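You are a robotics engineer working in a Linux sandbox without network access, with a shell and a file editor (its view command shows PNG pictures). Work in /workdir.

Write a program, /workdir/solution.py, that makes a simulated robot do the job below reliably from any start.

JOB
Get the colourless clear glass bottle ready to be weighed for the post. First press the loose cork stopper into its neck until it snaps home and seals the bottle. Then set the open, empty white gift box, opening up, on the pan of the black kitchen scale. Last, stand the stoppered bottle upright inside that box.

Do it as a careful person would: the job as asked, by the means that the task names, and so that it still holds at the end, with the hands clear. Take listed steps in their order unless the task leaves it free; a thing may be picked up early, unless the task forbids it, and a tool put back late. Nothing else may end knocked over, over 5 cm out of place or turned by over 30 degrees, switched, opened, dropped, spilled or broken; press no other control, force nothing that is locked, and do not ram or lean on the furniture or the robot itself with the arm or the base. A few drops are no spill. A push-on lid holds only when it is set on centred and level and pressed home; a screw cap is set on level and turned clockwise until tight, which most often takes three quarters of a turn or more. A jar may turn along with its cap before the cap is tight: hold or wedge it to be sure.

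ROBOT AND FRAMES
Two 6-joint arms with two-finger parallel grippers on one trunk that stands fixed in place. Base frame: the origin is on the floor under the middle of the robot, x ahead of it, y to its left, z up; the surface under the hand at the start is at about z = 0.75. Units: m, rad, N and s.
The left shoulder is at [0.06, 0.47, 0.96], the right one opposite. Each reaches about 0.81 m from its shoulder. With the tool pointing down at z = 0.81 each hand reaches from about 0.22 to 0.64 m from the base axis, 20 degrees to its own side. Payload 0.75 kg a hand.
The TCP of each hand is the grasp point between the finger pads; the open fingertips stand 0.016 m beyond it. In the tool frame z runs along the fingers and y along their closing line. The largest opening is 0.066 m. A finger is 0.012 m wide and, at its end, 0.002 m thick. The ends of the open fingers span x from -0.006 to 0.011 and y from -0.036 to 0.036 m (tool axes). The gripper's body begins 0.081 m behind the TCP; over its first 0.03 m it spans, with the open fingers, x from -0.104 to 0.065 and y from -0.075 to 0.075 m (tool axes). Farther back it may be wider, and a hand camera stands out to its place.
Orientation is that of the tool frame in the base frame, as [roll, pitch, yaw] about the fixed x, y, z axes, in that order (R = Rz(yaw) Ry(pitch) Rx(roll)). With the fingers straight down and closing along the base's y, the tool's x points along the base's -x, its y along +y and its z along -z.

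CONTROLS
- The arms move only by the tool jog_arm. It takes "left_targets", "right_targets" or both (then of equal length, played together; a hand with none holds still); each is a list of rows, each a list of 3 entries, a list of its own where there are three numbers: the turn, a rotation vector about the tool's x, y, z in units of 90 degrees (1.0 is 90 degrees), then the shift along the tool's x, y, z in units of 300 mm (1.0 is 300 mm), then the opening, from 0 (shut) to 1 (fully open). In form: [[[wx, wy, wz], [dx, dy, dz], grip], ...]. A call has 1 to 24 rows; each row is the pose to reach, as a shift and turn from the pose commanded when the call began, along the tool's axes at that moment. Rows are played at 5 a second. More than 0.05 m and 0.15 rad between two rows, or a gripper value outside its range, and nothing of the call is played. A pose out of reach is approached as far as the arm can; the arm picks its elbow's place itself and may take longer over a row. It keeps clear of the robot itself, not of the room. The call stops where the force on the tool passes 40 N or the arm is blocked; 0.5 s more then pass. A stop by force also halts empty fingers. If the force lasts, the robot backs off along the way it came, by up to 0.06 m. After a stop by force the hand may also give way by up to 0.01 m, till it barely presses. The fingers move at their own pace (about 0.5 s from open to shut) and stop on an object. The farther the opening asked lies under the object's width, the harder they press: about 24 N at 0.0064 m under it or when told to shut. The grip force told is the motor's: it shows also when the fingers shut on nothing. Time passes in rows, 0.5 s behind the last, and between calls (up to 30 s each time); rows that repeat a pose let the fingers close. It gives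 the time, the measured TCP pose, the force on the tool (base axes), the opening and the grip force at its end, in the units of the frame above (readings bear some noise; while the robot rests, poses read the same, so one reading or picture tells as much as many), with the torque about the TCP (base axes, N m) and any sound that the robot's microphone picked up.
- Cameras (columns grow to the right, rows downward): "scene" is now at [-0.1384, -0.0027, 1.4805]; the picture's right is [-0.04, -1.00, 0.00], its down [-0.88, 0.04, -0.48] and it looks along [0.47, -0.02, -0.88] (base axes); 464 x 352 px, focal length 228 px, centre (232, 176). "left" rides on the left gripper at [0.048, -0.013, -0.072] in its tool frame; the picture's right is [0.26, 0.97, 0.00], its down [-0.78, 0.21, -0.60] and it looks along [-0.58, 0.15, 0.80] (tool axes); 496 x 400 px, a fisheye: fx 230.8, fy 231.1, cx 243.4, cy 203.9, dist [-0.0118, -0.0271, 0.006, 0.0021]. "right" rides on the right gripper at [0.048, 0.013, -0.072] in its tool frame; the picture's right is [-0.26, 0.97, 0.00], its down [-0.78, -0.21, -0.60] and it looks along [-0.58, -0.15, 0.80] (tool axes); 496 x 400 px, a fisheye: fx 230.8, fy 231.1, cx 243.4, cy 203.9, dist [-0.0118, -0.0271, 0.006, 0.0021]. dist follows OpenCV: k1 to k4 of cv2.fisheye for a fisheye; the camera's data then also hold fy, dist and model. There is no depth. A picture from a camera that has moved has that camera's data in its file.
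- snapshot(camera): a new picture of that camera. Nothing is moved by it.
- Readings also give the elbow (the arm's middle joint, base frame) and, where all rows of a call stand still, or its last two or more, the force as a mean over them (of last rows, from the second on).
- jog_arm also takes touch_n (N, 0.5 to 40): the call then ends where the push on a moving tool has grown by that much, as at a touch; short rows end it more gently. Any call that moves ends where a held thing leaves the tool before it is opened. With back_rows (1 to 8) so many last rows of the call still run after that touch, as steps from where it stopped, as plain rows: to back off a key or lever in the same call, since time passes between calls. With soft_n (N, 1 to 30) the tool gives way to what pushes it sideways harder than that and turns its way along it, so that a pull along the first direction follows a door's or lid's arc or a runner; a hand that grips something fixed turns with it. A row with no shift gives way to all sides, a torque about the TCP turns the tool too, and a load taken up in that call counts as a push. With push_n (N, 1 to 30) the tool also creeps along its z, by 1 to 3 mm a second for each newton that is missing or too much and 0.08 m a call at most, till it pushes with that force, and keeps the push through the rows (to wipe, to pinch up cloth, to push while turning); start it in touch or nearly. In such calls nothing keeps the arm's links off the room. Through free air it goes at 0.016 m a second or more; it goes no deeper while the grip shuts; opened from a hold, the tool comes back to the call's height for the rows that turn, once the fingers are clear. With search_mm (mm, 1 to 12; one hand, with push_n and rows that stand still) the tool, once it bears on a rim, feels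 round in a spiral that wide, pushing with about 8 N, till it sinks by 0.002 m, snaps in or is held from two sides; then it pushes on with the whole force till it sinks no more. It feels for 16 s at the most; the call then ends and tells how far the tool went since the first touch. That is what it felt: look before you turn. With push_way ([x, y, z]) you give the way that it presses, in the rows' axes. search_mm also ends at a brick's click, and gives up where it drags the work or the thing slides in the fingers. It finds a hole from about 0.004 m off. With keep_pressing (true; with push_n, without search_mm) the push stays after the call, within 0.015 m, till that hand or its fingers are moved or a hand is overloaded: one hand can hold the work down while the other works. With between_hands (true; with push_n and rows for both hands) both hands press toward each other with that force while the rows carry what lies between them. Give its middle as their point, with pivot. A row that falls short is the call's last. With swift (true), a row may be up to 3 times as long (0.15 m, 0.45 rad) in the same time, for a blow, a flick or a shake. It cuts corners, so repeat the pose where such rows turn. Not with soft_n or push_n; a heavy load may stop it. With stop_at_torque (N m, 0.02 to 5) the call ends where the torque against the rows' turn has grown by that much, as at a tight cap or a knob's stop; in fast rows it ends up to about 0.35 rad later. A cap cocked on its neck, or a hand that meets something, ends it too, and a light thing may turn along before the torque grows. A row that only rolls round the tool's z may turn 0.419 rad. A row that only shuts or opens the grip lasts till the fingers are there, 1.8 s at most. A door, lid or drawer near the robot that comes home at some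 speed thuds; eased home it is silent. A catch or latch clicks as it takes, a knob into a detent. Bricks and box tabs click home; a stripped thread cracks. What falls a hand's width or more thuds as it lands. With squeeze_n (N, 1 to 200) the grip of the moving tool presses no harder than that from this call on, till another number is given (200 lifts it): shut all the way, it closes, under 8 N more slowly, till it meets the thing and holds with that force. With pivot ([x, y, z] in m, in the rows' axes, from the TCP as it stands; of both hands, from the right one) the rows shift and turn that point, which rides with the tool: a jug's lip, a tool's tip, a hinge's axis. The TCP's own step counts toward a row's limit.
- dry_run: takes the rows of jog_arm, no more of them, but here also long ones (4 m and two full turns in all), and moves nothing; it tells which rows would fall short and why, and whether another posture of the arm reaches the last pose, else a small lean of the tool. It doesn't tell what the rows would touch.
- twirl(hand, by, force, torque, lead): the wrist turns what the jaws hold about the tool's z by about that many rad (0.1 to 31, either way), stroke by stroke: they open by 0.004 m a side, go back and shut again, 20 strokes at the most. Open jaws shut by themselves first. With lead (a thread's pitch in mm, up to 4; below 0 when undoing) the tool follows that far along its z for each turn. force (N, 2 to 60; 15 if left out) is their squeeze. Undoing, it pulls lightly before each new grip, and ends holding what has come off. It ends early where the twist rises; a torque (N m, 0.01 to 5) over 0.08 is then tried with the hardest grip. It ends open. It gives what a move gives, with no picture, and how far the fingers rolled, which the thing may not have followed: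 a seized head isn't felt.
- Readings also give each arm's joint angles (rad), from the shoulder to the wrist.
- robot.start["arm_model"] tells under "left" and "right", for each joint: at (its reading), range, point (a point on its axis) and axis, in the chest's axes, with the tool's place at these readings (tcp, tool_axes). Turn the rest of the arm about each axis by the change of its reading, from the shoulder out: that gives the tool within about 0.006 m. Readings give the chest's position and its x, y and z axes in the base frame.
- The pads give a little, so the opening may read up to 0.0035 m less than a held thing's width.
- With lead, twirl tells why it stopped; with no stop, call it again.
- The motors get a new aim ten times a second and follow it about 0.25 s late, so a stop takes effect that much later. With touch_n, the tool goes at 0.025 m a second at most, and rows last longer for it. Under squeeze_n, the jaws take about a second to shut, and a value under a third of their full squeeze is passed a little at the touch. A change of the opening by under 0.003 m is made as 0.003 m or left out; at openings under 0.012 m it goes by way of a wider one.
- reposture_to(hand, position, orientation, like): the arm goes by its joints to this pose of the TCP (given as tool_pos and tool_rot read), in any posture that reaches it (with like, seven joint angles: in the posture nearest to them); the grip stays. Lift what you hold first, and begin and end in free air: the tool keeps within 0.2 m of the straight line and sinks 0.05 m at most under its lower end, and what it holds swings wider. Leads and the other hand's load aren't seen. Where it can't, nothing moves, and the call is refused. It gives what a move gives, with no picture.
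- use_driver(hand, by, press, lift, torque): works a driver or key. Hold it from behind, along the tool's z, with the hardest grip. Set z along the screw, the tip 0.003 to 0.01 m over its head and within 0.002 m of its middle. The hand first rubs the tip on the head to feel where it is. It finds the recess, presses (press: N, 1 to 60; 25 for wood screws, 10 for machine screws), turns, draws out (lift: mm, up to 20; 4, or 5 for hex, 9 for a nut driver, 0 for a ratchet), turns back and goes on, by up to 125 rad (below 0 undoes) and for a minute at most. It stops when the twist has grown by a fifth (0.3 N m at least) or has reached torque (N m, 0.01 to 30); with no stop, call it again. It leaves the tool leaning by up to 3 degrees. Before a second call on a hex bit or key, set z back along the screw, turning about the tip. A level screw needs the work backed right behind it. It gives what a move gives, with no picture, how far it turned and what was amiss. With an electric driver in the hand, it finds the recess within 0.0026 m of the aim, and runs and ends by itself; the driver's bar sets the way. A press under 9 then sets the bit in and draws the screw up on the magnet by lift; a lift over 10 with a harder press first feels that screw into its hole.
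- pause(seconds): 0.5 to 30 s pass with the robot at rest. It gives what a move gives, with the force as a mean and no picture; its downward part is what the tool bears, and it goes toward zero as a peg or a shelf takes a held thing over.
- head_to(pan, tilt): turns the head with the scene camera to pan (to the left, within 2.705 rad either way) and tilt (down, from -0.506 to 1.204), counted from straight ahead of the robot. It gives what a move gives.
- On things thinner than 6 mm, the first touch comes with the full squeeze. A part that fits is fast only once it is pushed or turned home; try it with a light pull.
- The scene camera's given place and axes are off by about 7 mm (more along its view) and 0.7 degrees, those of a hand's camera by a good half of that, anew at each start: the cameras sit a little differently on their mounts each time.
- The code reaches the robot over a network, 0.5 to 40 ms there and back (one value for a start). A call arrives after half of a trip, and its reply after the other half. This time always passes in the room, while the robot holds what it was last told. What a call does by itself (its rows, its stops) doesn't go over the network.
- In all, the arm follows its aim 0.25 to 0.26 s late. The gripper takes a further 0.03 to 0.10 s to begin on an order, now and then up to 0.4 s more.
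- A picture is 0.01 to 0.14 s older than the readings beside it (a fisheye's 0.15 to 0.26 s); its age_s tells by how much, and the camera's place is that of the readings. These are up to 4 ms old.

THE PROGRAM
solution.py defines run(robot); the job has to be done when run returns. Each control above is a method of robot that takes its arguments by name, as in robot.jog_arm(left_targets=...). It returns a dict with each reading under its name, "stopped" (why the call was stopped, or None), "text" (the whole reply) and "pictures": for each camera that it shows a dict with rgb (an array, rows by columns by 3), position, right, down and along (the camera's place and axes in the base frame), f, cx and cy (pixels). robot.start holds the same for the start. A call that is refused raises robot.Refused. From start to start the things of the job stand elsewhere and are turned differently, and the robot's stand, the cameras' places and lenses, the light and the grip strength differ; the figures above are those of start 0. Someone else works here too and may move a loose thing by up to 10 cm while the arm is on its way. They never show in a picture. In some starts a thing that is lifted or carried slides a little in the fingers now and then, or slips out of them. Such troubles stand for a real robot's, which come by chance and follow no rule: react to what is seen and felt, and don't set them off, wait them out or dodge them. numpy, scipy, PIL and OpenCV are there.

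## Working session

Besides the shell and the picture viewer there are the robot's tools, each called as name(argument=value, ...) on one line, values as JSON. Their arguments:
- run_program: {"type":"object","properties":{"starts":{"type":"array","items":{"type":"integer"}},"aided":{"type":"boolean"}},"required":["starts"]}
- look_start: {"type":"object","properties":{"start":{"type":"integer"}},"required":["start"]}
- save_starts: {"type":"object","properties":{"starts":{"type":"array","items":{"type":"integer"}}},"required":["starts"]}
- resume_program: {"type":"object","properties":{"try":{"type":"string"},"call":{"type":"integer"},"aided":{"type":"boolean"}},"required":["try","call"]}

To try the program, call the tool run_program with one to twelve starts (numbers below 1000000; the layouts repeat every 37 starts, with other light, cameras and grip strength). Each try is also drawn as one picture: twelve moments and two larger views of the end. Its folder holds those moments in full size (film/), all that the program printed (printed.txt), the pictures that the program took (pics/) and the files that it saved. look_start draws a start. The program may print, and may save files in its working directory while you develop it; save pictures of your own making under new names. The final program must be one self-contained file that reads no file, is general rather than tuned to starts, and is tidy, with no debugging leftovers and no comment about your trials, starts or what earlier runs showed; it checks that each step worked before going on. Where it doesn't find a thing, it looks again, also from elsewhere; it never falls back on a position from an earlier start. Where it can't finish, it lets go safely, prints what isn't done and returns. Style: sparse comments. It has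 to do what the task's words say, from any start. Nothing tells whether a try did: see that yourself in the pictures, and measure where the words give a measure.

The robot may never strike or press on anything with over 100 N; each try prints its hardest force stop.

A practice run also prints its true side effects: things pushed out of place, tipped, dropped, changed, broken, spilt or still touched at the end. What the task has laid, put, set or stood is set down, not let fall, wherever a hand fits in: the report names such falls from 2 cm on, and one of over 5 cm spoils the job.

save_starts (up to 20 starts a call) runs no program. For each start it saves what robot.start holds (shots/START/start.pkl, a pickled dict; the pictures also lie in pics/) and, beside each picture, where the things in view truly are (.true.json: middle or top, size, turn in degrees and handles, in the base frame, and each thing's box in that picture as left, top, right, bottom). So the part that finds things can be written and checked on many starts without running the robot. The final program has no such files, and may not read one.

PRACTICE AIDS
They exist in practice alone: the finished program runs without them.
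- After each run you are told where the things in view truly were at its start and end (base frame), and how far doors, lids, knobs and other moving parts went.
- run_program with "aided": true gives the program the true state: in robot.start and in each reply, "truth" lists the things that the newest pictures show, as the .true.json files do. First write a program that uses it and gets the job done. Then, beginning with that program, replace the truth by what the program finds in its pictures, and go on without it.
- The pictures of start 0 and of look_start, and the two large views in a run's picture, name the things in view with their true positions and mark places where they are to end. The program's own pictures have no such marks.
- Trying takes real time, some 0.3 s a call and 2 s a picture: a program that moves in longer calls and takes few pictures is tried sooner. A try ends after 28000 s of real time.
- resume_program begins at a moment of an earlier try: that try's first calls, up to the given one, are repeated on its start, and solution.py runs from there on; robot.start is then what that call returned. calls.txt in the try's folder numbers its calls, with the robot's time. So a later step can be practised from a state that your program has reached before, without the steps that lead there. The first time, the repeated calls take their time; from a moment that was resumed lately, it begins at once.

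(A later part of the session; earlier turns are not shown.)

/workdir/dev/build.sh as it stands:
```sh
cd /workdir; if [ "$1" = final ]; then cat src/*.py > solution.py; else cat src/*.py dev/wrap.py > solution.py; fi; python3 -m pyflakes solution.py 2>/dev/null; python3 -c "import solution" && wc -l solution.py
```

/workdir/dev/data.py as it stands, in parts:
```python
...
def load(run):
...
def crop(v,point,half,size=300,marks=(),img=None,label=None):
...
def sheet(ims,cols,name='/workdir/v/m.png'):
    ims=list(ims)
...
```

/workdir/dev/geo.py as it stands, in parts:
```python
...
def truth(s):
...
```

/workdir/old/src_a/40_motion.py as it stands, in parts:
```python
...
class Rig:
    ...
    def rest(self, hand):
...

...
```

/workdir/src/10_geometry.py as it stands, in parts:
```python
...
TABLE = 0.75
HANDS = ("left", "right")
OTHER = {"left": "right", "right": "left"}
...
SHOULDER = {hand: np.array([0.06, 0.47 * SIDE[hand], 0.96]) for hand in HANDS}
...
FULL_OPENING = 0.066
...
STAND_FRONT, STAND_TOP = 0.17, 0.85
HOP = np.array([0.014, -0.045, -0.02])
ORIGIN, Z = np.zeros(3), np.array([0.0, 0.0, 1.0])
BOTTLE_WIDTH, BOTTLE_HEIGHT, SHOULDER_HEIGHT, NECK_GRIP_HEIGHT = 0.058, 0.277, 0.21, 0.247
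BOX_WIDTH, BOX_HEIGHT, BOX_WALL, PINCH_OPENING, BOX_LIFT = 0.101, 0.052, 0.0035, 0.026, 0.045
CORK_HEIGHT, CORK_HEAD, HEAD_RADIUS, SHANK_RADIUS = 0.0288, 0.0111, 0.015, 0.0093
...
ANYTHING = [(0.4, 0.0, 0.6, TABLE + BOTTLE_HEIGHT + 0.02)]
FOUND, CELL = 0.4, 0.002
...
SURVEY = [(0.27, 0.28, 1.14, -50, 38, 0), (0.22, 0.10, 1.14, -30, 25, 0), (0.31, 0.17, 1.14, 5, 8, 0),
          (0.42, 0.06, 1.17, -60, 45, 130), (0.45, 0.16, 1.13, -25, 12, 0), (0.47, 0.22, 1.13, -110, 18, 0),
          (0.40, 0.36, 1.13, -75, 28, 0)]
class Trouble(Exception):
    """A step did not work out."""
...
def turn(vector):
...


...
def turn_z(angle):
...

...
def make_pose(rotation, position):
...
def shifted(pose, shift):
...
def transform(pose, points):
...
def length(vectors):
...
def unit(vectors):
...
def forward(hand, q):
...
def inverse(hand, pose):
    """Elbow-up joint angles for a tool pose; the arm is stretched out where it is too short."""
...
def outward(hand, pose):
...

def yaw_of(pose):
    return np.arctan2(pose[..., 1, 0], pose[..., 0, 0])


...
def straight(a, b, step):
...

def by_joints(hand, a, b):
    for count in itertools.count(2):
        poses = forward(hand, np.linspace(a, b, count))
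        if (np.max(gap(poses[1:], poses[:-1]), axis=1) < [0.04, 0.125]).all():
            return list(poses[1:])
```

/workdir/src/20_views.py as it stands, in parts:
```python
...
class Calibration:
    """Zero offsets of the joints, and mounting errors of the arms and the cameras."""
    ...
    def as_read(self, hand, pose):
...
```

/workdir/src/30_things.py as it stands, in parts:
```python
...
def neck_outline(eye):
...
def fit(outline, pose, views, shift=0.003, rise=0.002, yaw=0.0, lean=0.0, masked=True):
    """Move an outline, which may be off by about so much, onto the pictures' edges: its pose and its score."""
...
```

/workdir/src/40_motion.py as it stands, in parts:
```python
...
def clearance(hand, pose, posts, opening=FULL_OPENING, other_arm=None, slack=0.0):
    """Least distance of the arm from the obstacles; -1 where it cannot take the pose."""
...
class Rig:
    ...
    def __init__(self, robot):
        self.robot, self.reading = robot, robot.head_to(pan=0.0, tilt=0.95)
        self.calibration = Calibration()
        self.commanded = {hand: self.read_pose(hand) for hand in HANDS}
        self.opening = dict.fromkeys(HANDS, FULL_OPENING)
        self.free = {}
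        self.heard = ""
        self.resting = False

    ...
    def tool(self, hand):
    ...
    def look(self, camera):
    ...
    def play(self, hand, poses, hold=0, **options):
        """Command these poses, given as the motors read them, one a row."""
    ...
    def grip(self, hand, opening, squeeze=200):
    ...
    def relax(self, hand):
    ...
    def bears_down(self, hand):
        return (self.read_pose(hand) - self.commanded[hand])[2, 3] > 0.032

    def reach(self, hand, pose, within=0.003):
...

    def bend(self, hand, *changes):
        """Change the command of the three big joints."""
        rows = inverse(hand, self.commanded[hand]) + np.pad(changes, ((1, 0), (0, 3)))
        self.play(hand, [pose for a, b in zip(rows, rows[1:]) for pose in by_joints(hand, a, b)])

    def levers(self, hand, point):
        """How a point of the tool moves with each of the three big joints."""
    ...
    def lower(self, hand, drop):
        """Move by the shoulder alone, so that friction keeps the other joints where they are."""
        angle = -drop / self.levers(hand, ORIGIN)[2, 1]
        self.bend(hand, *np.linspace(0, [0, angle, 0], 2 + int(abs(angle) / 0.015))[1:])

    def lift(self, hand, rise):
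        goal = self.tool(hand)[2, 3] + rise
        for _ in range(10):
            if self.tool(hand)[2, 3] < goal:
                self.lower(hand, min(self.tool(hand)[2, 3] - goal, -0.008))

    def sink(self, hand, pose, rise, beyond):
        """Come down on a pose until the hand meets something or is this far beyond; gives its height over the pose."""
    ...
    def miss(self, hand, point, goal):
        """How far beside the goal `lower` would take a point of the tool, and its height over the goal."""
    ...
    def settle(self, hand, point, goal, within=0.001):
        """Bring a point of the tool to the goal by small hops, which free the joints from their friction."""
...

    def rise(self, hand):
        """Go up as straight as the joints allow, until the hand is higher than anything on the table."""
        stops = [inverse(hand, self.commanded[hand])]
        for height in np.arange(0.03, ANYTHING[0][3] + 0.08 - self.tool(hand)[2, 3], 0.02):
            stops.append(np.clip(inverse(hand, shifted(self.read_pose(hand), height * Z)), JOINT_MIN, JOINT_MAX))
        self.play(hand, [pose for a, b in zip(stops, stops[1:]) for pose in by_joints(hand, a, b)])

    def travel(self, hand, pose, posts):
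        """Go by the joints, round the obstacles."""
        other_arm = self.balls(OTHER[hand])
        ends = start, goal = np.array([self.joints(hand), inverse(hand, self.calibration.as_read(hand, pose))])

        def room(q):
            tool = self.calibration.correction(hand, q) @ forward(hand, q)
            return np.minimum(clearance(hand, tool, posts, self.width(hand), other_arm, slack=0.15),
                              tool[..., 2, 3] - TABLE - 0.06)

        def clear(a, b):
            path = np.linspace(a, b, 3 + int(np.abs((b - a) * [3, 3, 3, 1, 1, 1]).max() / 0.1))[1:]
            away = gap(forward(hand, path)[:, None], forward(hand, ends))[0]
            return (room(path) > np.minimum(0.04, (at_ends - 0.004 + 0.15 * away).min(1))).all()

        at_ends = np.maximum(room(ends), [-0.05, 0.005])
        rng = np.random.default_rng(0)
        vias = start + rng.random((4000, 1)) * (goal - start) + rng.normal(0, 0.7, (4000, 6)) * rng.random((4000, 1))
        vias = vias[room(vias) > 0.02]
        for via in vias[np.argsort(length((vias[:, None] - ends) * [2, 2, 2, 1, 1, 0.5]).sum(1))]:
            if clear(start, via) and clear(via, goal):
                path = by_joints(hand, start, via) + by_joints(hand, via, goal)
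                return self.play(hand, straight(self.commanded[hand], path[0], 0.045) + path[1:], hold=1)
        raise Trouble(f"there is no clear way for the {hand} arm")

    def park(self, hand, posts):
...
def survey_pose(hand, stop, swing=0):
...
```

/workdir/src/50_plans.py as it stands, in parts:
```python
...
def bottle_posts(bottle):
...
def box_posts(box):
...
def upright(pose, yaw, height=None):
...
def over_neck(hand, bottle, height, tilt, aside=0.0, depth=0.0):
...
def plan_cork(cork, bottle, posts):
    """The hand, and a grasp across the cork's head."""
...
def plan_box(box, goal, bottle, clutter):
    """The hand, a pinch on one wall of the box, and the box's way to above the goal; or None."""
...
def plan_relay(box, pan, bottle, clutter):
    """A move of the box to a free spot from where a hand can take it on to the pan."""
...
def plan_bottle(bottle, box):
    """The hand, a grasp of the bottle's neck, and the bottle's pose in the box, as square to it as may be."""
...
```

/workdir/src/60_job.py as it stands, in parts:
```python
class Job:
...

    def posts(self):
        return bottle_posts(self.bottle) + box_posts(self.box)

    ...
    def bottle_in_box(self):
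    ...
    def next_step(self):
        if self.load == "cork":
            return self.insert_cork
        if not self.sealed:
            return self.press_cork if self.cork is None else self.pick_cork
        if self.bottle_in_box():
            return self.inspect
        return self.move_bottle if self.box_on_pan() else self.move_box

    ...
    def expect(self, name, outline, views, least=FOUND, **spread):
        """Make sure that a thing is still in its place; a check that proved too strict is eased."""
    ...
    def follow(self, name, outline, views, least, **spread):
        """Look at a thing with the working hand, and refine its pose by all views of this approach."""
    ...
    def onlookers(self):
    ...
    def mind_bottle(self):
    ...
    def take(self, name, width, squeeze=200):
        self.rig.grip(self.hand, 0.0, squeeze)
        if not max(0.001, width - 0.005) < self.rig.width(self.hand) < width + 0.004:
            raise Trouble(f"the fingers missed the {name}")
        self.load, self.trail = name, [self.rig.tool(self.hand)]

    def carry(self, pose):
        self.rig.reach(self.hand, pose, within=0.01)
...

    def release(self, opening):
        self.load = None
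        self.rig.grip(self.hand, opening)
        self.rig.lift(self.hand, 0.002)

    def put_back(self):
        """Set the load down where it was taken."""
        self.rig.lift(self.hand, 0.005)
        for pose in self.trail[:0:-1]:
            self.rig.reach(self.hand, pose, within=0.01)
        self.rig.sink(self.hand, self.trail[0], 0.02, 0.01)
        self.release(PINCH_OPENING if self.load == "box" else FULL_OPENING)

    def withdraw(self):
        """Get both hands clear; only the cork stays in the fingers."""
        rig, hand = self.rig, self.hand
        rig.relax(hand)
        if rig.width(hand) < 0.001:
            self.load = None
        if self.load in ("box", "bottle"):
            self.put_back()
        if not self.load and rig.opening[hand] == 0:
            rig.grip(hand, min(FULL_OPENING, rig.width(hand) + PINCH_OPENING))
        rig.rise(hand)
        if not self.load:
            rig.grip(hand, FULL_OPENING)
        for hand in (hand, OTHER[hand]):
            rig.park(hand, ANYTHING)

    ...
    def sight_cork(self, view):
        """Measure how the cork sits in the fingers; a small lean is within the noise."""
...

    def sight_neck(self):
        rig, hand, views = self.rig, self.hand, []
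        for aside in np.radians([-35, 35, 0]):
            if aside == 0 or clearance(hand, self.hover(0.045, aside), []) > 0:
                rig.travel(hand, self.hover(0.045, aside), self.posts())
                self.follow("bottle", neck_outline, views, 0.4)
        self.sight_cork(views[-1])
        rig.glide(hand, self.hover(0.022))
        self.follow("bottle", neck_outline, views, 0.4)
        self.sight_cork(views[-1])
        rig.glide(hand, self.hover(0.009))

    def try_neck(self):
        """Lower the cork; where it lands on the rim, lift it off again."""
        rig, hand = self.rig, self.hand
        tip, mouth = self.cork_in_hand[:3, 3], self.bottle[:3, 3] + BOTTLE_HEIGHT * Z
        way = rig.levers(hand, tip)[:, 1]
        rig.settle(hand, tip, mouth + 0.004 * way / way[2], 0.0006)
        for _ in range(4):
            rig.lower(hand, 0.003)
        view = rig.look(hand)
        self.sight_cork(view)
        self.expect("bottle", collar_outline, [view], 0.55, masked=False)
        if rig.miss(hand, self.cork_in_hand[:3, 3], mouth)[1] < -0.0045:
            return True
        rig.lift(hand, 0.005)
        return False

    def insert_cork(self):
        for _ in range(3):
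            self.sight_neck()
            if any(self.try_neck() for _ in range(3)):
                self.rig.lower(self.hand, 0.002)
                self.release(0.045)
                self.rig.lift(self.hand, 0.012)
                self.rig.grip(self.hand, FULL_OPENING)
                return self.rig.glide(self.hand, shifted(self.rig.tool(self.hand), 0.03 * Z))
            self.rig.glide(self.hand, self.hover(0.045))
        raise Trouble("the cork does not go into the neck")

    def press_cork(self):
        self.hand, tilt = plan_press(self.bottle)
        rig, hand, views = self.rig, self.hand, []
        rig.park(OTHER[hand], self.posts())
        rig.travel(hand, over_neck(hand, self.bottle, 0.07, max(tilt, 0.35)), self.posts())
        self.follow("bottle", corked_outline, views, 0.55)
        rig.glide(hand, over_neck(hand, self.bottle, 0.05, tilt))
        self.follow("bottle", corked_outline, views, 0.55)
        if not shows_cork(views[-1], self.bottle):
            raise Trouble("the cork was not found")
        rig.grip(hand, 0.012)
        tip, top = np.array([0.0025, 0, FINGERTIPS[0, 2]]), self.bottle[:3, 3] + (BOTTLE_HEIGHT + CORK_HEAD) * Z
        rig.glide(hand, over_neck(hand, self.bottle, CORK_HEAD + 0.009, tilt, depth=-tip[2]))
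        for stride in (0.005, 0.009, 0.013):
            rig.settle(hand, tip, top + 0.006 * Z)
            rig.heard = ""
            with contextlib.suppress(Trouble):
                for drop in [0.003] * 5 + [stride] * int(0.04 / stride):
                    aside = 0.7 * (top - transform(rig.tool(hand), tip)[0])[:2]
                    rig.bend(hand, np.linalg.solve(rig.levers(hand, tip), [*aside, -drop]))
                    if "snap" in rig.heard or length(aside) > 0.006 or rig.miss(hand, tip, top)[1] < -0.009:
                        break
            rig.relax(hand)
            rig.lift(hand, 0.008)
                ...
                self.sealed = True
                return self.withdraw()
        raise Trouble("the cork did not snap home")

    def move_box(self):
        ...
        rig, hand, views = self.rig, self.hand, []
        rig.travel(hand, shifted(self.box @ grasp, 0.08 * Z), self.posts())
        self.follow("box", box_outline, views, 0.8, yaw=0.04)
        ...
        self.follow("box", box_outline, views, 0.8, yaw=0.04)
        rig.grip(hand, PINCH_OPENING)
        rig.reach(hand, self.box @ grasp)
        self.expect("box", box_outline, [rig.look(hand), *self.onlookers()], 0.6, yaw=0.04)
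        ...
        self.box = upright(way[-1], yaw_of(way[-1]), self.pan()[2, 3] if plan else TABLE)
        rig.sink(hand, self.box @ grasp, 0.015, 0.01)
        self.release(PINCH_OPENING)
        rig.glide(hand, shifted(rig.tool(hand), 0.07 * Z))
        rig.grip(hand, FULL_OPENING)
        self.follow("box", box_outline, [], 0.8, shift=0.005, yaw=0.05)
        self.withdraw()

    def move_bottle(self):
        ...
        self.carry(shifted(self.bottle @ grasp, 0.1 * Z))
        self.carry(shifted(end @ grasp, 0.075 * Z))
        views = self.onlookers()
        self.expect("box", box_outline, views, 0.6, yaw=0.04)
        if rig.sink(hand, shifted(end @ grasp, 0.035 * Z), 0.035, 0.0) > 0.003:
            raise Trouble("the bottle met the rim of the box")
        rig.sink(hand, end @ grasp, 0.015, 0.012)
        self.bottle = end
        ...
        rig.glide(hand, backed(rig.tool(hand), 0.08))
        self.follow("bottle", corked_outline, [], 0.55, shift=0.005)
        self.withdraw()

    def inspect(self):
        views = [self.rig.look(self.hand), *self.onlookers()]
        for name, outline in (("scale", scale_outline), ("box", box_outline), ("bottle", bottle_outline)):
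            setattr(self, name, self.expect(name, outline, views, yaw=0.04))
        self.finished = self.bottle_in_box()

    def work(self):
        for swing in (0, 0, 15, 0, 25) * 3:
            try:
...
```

View /workdir/v/m.png

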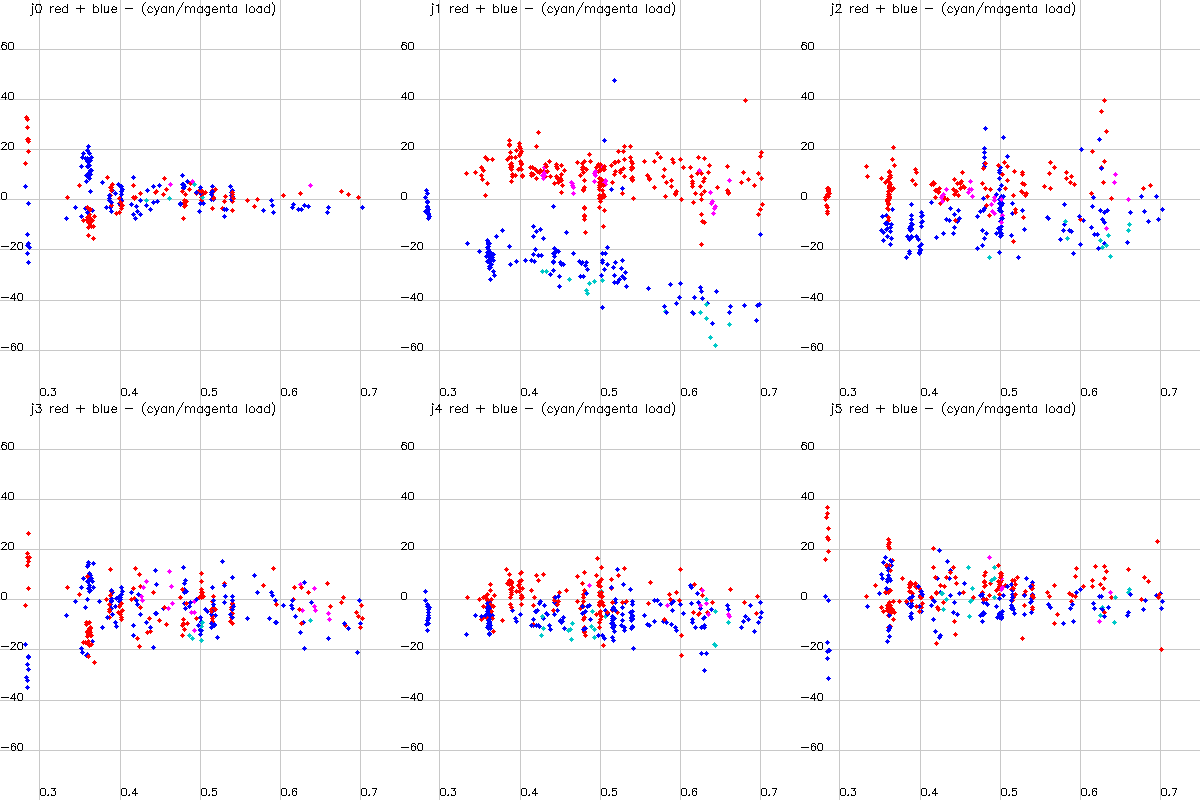

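```bash
cd /workdir && cat > dev/t2.py <<'E'
exec(open('dev/data.py').read())
V={v.n:v for v in load('009_start3')}; W=[V[n] for n in (80,83,86,89)]; ims=[]
for z in (0.7466,0.751):
    P,s=fit(neck_outline,make_pose(np.eye(3),[.3145,.062,z]),W,rise=.0005); print(P[:3,3]*1e3,s)
    for v in W: ims.append(crop(v,P[:3,3]*[1,1,0]+1.022*Z,48,300,[(transform(P,neck_outline((np.linalg.inv(P)@v.pose)[:3,3])[0]),(0,0,255))]))
for v in W: ims.append(crop(v,P[:3,3]*[1,1,0]+1.022*Z,48,300))
for z in np.arange(.744,.757,.0015):
    for o in (neck_outline,collar_outline):
        P,s=fit(o,make_pose(np.eye(3),[.3145,.062,z]),W,rise=.0001); print(P[:3,3]*1e3,round(s,2),end='  ')
    print()
sheet(ims,4)
E
python3 dev/t2.py
```

```text
[315.1  61.5 746.7] 0.6970652430852767
[313.8  62.3 750.3] 0.6379841355890986
[315.7  60.7 744. ] 0.64  [315.7  60.4 744. ] 0.79  
[315.4  61.3 745.5] 0.68  [315.2  60.9 745.5] 0.81  
[314.9  61.7 747. ] 0.7  [314.8  61.3 747. ] 0.82  
[314.4  61.7 748.4] 0.68  [314.5  61.9 748.5] 0.82  
[313.9  62.3 750. ] 0.66  [314.2  62.3 750. ] 0.81  
[313.4  62.7 751.4] 0.6  [313.8  62.7 751.5] 0.76  
[312.9  63.1 752.9] 0.52  [315.3  61.2 753. ] 0.76  
[312.6  63.7 754.4] 0.47  [314.7  61.5 754.5] 0.77  
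[312.4  64.2 756. ] 0.43  [313.9  61.9 756. ] 0.75  
```

View /workdir/v/m.png

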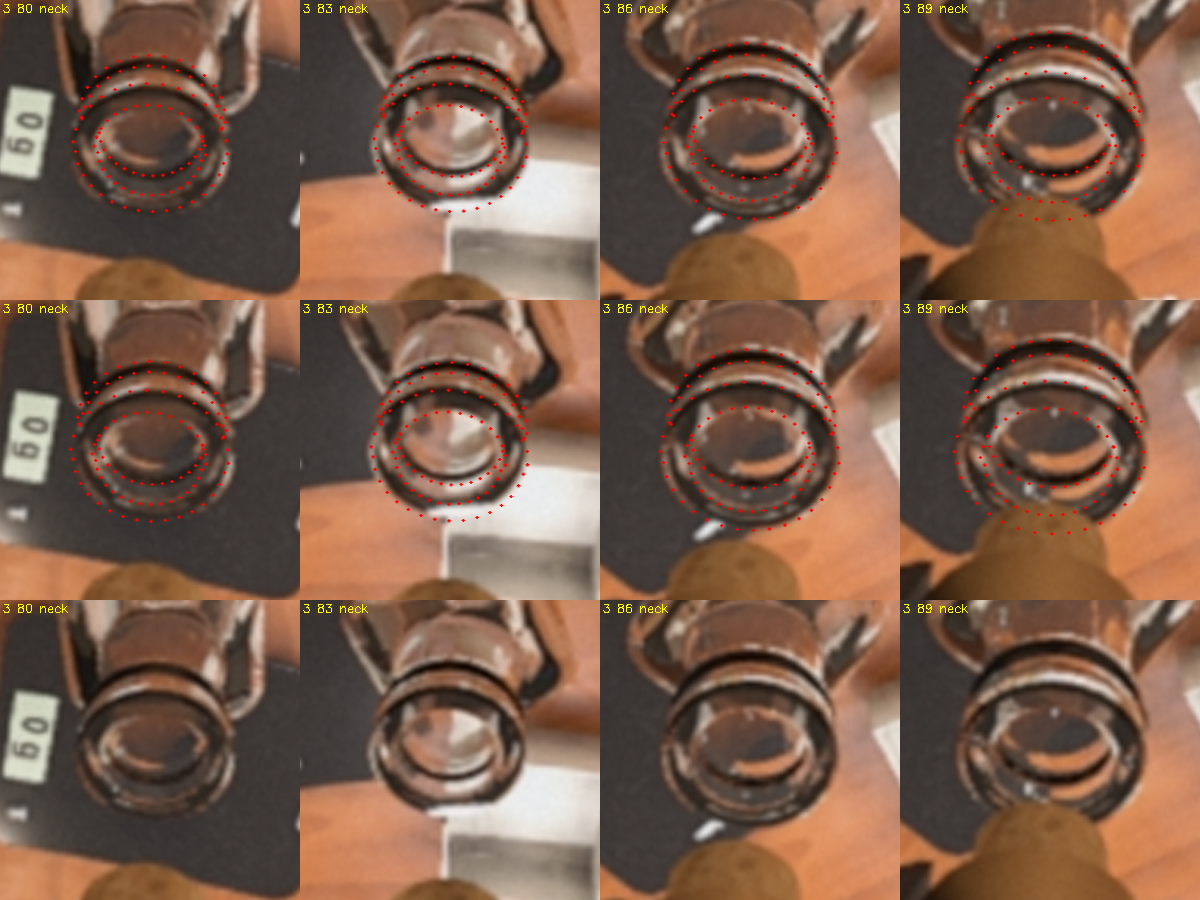

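```bash
cd /workdir && cat > dev/ed.py <<'E'
import os,re; os.chdir('/workdir')
def sub(f,a,b):
    s=open(f).read(); assert s.count(a)==1,(f,a,s.count(a)); open(f,'w').write(s.replace(a,b))
def redef(f,name,new):
    "replace a function or method (with its trailing blank lines kept)"
    s=open(f).read(); m=list(re.finditer(r'^( *)def '+name+r'\(.*\n(?:\n*\1 .*\n)+',s,re.M)); assert len(m)==1,(name,len(m))
    m=m[0]; rest=s[m.end():]
    open(f,'w').write(s[:m.start()]+(new.strip('\n')+'\n'+rest if new.strip() else rest.lstrip('\n')))
G,V,T,M,P,J=['src/'+n+'.py' for n in '10_geometry 20_views 30_things 40_motion 50_plans 60_job'.split()]
E
python3 - <<'E'
exec(open('/workdir/dev/ed.py').read())
sub(M,'''        self.free = {}
        self.heard''','''        self.sag = dict.fromkeys(HANDS, 0.0)
        self.free = {}
        self.heard''')
redef(M,'glide','''
    def drive(self, hand, stops):
        """Command these joint angles in turn."""
        stops = [inverse(hand, self.commanded[hand]), *stops]
        self.play(hand, [pose for a, b in zip(stops, stops[1:]) for pose in by_joints(hand, a, b)])

    def steer(self, hand, path):
        """Take the arm through these joint angles; the shoulder's command runs ahead by its friction and sag."""
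        now, stops = inverse(hand, self.read_pose(hand)), []
        lead = inverse(hand, self.commanded[hand]) - now
        for before, q in zip([now, *path], path):
            lever = extension(hand, forward(hand, q))
            lead = lead * np.exp(-np.abs(q - before) / 0.1)
            down, up = np.array([0.006, 0.011 - 0.07 * lever]) - self.sag[hand] * lever
            lead[1] = max(lead[1], down) if q[1] > before[1] else min(lead[1], up)
            stops.append(q + lead)
        self.drive(hand, stops)

    def glide(self, hand, pose):
        path = straight(self.read_pose(hand), self.calibration.as_read(hand, pose), 0.012)
        self.steer(hand, inverse(hand, np.array(path)))
''')
sub(M,'[2, 3] > 0.032','[2, 3] > 0.018')
redef(M,'bend','''
    def bend(self, hand, *changes):
        """Change the command of the three big joints."""
        self.drive(hand, inverse(hand, self.commanded[hand]) + np.pad(changes, ((0, 0), (0, 3))))
''')
sub(M,'''        angle = -drop / self.levers(hand, ORIGIN)[2, 1]
        self.bend(hand, *np.linspace(0, [0, angle, 0], 2 + int(abs(angle) / 0.015))[1:])
''','''        self.steer(hand, [nodded(hand, self.read_pose(hand), drop)])
''')
redef(M,'lift','''
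    def lift(self, hand, rise):
        goal = self.tool(hand)[2, 3] + rise
        for _ in range(8):
            if self.tool(hand)[2, 3] < goal:
                self.lower(hand, min(self.tool(hand)[2, 3] - goal, -0.005))
''')
redef(M,'sink','''
    def sink(self, hand, depth):
        """Go down until the hand meets something, by this much at most; tells how far it went."""
        start, gone = self.tool(hand)[2, 3], [0.0] * 3
        while gone[-1] < depth and not self.bears_down(hand) and len(gone) < 40:
            self.lower(hand, 0.003)
            gone.append(start - self.tool(hand)[2, 3])
            if gone[-1] > 0.002 and gone[-1] - gone[-3] < 0.001:
                break
        return gone[-1]

    def land(self, hand, pose, rise, beyond):
        """Sink onto a pose from above, and at most this far beyond; gives the height over it at the end."""
        self.reach(hand, forward(hand, nodded(hand, pose, -rise)), within=0.004)
        height = (self.tool(hand) - pose)[2, 3]
        return height - self.sink(hand, height + beyond)
''')
redef(M,'rise','''
    def rise(self, hand):
        """Go straight up over everything on the table, tilting the tool outward where the joints need it."""
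        pose = self.read_pose(hand)
        across = turn_z(outward(hand, pose))[:, 1]
        leans, path = turn(np.outer(np.arange(0, -0.3, -0.02), across)), []
        for _ in np.arange(pose[2, 3], TABLE + BOTTLE_HEIGHT + 0.08, 0.02):
            options = make_pose(leans @ pose[:3, :3], pose[:3, 3] + 0.02 * Z)
            options = options[clearance(hand, options, [], slack=0.02) > -1]
            if len(options):
                pose = options[0]
                path.append(inverse(hand, pose))
        self.steer(hand, path)
''')
sub(M,'''                return self.play(hand, straight(self.commanded[hand], path[0], 0.045) + path[1:], hold=1)
''','''                return self.steer(hand, inverse(hand, np.array(path)))
''')
sub(M,'path = by_joints(hand, start, via) + by_joints(hand, via, goal)','path = by_joints(hand, start, via, 0.85) + by_joints(hand, via, goal, 0.85)')
sub(G,'def by_joints(hand, a, b):','def by_joints(hand, a, b, pace=1.0):')
sub(G,'< [0.04, 0.125]).all()','/ pace < [0.046, 0.14]).all()')
sub(G,'def yaw_of','''def extension(hand, pose):
    return length(pose[..., :2, 3] - SHOULDER[hand][:2])


def nodded(hand, pose, drop):
    """The joint angles that take the tool this much lower by the shoulder alone."""
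    return inverse(hand, pose) + drop / extension(hand, pose) * np.eye(6)[1]


def yaw_of''')
sub(G,'HOP = np.array([0.014, -0.045, -0.02])','HOP, BOTTLE_SAG = np.array([0.014, -0.045, -0.02]), 0.018')

redef(J,'release','''
    def release(self, opening):
        self.load, self.rig.sag[self.hand] = None, 0.0
        self.rig.relax(self.hand)
        self.rig.grip(self.hand, opening)
''')
sub(J,'''        self.load, self.trail = name, [self.rig.tool(self.hand)]
''','''        self.load, self.trail = name, [self.rig.tool(self.hand)]
        self.rig.sag[self.hand] = BOTTLE_SAG if name == "bottle" else 0.0
''')
sub(J,'self.rig.sink(self.hand, self.trail[0], 0.02, 0.01)','self.rig.land(self.hand, self.trail[0], 0.02, 0.01)')
redef(J,'withdraw','''
    def withdraw(self):
        """Get both hands clear; only the cork stays in the fingers."""
        rig, hand = self.rig, self.hand
        if rig.opening[hand] == 0 and (not self.load or rig.width(hand) < 0.001):
            self.release(min(FULL_OPENING, rig.width(hand) + PINCH_OPENING))
        if self.load in ("box", "bottle"):
            self.put_back()
        rig.rise(hand)
        if not self.load:
            rig.grip(hand, FULL_OPENING)
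        for hand in (hand, OTHER[hand]):
            rig.park(hand, ANYTHING)
''')
redef(J,'hover','''
    def hover(self, height, aside=0.0, tilt=None):
        """The tool's pose that holds the cork this high over the neck, upright unless a tilt is given."""
        x, _, z = -self.cork_in_hand[:3, 2]
        pose = over_neck(self.hand, self.bottle, 0.0, tilt or np.arctan2(x, z), aside)
        return shifted(pose, self.mouth() + height * Z - (pose @ self.cork_in_hand)[:3, 3])
''')
sub(J,'''    def posts(self):''','''    def mouth(self):
        return self.bottle[:3, 3] + BOTTLE_HEIGHT * Z

    def posts(self):''')
redef(J,'sight_neck','''
    def sight_neck(self):
        """The last view tells in which direction the neck lies, all of them together how far."""
        rig, hand, views = self.rig, self.hand, []
        aslant = [self.hover(0.045, aside, 0.95) for aside in (-0.55, 0.55)]
        for pose in [pose for pose in aslant if clearance(hand, pose, []) > 0] + [self.hover(0.045)]:
            rig.travel(hand, pose, self.posts())
            self.follow("bottle", neck_outline, views, FOUND)
        self.sight_cork(views[-1])
        rig.glide(hand, self.hover(0.024))
        self.follow("bottle", neck_outline, views, FOUND)
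        self.sight_cork(views[-1])
        offset = (fit(neck_outline, self.bottle, views[-1:], shift=0.001, rise=0.001)[0] - self.bottle)[:3, 3]
        ray = unit(self.mouth() - views[-1].pose[:3, 3])
        self.bottle = shifted(self.bottle, offset - ray * (offset @ ray))
        rig.glide(hand, self.hover(0.01))
''')
redef(J,'try_neck','''
    def try_neck(self, farther):
        """Lower the cork; where it lands on the rim, lift it off again."""
        rig, hand, tip = self.rig, self.hand, self.cork_in_hand[:3, 3]
        aim, way = self.mouth() + farther * turn_z(outward(hand, self.bottle))[:, 0], rig.levers(hand, tip)[:, 1]
        rig.settle(hand, tip, aim + 0.005 * way / way[2], 0.0006)
        rig.sink(hand, rig.miss(hand, tip, aim)[1] + 0.008)
        view = rig.look(hand)
        self.sight_cork(view)
        self.expect("bottle", collar_outline, [view], 0.55, masked=False)
        if rig.miss(hand, self.cork_in_hand[:3, 3], aim)[1] < -0.0062:
            return True
        rig.lift(hand, 0.005)
        return False
''')
redef(J,'insert_cork','''
    def insert_cork(self):
        rig, hand = self.rig, self.hand
        for _ in range(4):
            self.sight_neck()
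            if any(self.try_neck(farther) for farther in (0.0, 0.0, 0.0012, -0.0012)):
                self.release(0.045)
                rig.lift(hand, 0.012)
                rig.grip(hand, FULL_OPENING)
                rig.glide(hand, shifted(rig.tool(hand), 0.03 * Z))
                return
            rig.glide(hand, self.hover(0.045))
        raise Trouble("the cork does not go into the neck")
''')
sub(J,'self.bottle[:3, 3] + (BOTTLE_HEIGHT + CORK_HEAD) * Z','self.mouth() + CORK_HEAD * Z')
sub(J,'''                return self.withdraw()
''','''                self.withdraw()
                return
''')
sub(J,'rig.sink(hand, self.box @ grasp, 0.015, 0.01)','rig.land(hand, self.box @ grasp, 0.015, 0.01)')
sub(J,'''shift=0.005, yaw=0.05)
        self.withdraw()''','''shift=0.005, yaw=0.05)
        self.mind_bottle()
        rig.park(hand, self.posts())''')
sub(J,'''        views = self.onlookers()
        self.expect("box", box_outline, views, 0.6, yaw=0.04)
        if rig.sink(hand, shifted(end @ grasp, 0.035 * Z), 0.035, 0.0) > 0.003:''','''        self.expect("box", box_outline, self.onlookers(), 0.6, yaw=0.04)
        if rig.land(hand, shifted(end @ grasp, 0.05 * Z), 0.025, 0.01) > -0.007:''')
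sub(J,'0.075 * Z))','0.085 * Z))')
sub(J,'rig.sink(hand, end @ grasp, 0.015, 0.012)','rig.land(hand, end @ grasp, 0.018, 0.012)')
sub(J,'''shift=0.005)
        self.withdraw()''','''shift=0.005)
        rig.park(hand, self.posts())''')
redef(J,'inspect','''
    def inspect(self):
        views = [self.rig.look(self.hand), *self.onlookers()]
        self.scale = self.expect("scale", scale_outline, views, yaw=0.02)
        self.box = self.expect("box", box_outline, views, yaw=0.04)
        self.bottle = self.expect("bottle", bottle_outline, views, yaw=0.25)
        self.finished = self.bottle_in_box()
''')
E
sh dev/build.sh; cat > dev/trise.py <<'E'
# after every planned pose: can the hand rise and then park, knowing nothing of the bottle's place?
import sys; sys.path.insert(0,'dev')
from geo import truth
exec(open('dev/data.py').read())
class Fake(Rig):
    def __init__(s):
        s.calibration=Calibration(); s.commanded={h:survey_pose(h,SURVEY[-1]) for h in HANDS}; s.sag=dict.fromkeys(HANDS,0); s.path=[]
    def read_pose(s,h): return s.commanded[h]
    def joints(s,h): return inverse(h,s.commanded[h])
    def width(s,h): return FULL_OPENING
    def steer(s,h,path):
        for q in path: s.commanded[h]=forward(h,q); s.path.append(s.commanded[h])
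clutter=lambda p:np.full(len(p),1.0)
for s in range(37):
    T=truth(s); pl=lambda n,z=TABLE,a=0:make_pose(turn_z(np.radians(T[n]['yaw']+a)),[*T[n].get('centre',T[n].get('top'))[:2],z])
    B,X,P=pl('clear gift bottle'),pl('gift box'),pl('kitchen scale pan_top',.768,90); C=pl('clear gift bottle stopper') if s!=33 else make_pose(np.eye(3),[.56,.1,.75])
    h,g=plan_cork(C,B,bottle_posts(B)+box_posts(X)); L=[('cork',h,C@g)]
    a=plan_box(X,P,B,clutter)
    if not a:
        a=plan_relay(X,P,B,clutter); L.append(('relay',a[0],X@a[1])); X=upright(a[2][-1],yaw_of(a[2][-1]),TABLE); a=plan_box(X,P,B,clutter)
    E=upright(P,yaw_of(a[2][-1])); L+=[('box',a[0],X@a[1]),('pan',a[0],E@a[1])]
    h,g,e=plan_bottle(B,E); L+=[('bot',h,B@g),('end',h,e@g)]; o=''
    for n,h,p in L:
        r=Fake(); r.commanded[h]=p; r.rise(h); z=r.tool(h)[2,3]
        try: r.park(h,ANYTHING); ok=True
        except Trouble: ok=False
        c=clearance(h,np.array(r.path),bottle_posts(B),slack=.2).min() if r.path else 1
        if not ok or (c<0.008 and n!='bot'): o+=f' {n}:{h[0]} z{z:.2f} ok={ok} c={c:.3f}'
    if o: print(s,o)
E
python3 dev/trise.py
```

```text
1288 solution.py
10  box:r z1.12 ok=True c=-0.004
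```

```bash
cd /workdir && python3 - <<'E'
exec(open('/workdir/dev/ed.py').read())
sub(M,'def rise(self, hand):','def rise(self, hand, posts):')
sub(M,'''        for _ in np.arange(pose[2, 3]''','''        needed = np.clip(clearance(hand, pose, posts, self.width(hand), slack=0.2) - 0.002, -0.05, 0.02)
        for _ in np.arange(pose[2, 3]''')
sub(M,'clearance(hand, options, [], slack=0.02) > -1]','clearance(hand, options, posts, self.width(hand), slack=0.02) > needed]')
sub(J,'''        rig.rise(hand)
''','''        rig.rise(hand, self.posts())
''')
sub(J,'''            rig.park(hand, ANYTHING)
''','''            try:
                rig.park(hand, ANYTHING)
            except Trouble:
                rig.park(hand, self.posts())
''')
sub(J,'return bottle_posts(self.bottle) + box_posts(self.box)','return [] if self.box is None else bottle_posts(self.bottle) + box_posts(self.box)')
sub('dev/trise.py','r.rise(h)','r.rise(h,bottle_posts(e if n=="end" else B))')
E
python3 dev/trise.py; sh dev/build.sh
```

```text
10  box:r z1.12 ok=True c=-0.004
1292 solution.py
```

```bash
cd /workdir && python3 - <<'E'
s=open('dev/trise.py').read().replace('range(37)','[10]').replace("        if not ok or","        if n=='box': print(np.c_[np.array(r.path)[:,:3,3]*1e3,clearance(h,np.array(r.path),bottle_posts(B),slack=.2)*1e3][:22].round().astype(int).tolist(),clearance(h,p,bottle_posts(B)),B[:3,3]*1e3,r.joints(h))\n        if not ok or")
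exec(s)
E
```

```text
[[459, 67, 818, -4], [459, 67, 838, -4], [459, 67, 858, -4], [459, 67, 878, -4], [459, 67, 898, -4], [459, 67, 918, -4], [459, 67, 938, -4], [459, 67, 958, -4], [459, 67, 978, 4], [459, 67, 998, 18], [459, 67, 1018, 18], [459, 67, 1038, 18], [459, 67, 1058, 18], [459, 67, 1078, 26], [459, 67, 1098, 40], [459, 67, 1118, 57], [472, 36, 1124, 78], [483, 5, 1129, 104], [492, -28, 1134, 131], [497, -60, 1137, 160], [499, -94, 1141, 189], [499, -127, 1143, 217]] -0.003784125241056993 [388.  91. 750.] [ 0.1 -0.1  1.6  0.5  1.5 -1.2]
10  box:r z1.12 ok=True c=-0.004
```

```bash
cd /workdir && python3 - <<'E'
exec(open('/workdir/dev/ed.py').read())
sub(J,'''        rig.grip(hand, PINCH_OPENING)
        rig.reach(hand, self.box @ grasp)''','''        rig.reach(hand, self.box @ grasp)''')
sub(J,'''        rig.travel(hand, shifted(self.box @ grasp, 0.08 * Z), self.posts())''','''        rig.grip(hand, PINCH_OPENING)
        rig.travel(hand, shifted(self.box @ grasp, 0.08 * Z), self.posts())''')
sub(J,'''0.07 * Z))
        rig.grip(hand, FULL_OPENING)
''','''0.07 * Z))
''')
sub(J,'''        self.mind_bottle()
        rig.park(hand, self.posts())
''','''        self.mind_bottle()
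        rig.park(hand, self.posts())
        rig.grip(hand, FULL_OPENING)
''')
E
sh dev/build.sh
cat > dev/sum.py <<'E'
import sys,re,glob,collections
for f in sorted(glob.glob(f'/workdir/runs/{sys.argv[1]}*/dev.txt')):
    L=open(f).read().split('\n'); S=collections.defaultdict(list); ev=[]
    for l in L:
        m=re.match(r'\[\d+\] (\w+) (expect|sight_cork) (\w+) s=([-\d.na]+)',l)
        if m: S[m[1]+('' if len(m[3])==1 else str(len(m[3])))].append(float(m[4]))
        if 'TRY' in l: ev.append('IN' if 'True' in l else 'miss')
        elif 'plan ' in l: w=l.split(); ev.append(w[2]+':'+w[3][0]+w[4])
        elif 'snap' in l and '>>' in l: ev.append('snap'+re.search(r'ld \[.*, (-?\d+)\] F',L[L.index(l)+1]+' ld [0, 0] F'*('ld' not in L[L.index(l)+1]))[1])
        elif any(k in l for k in('TROUBLE','>>','CRASH')): ev.append(l[:170])
    print(f.split('/')[-2],' '.join(ev)); print('     min',' '.join(f'{k} {min(v):.2f}' for k,v in S.items()))
E
```

```text
1292 solution.py
```

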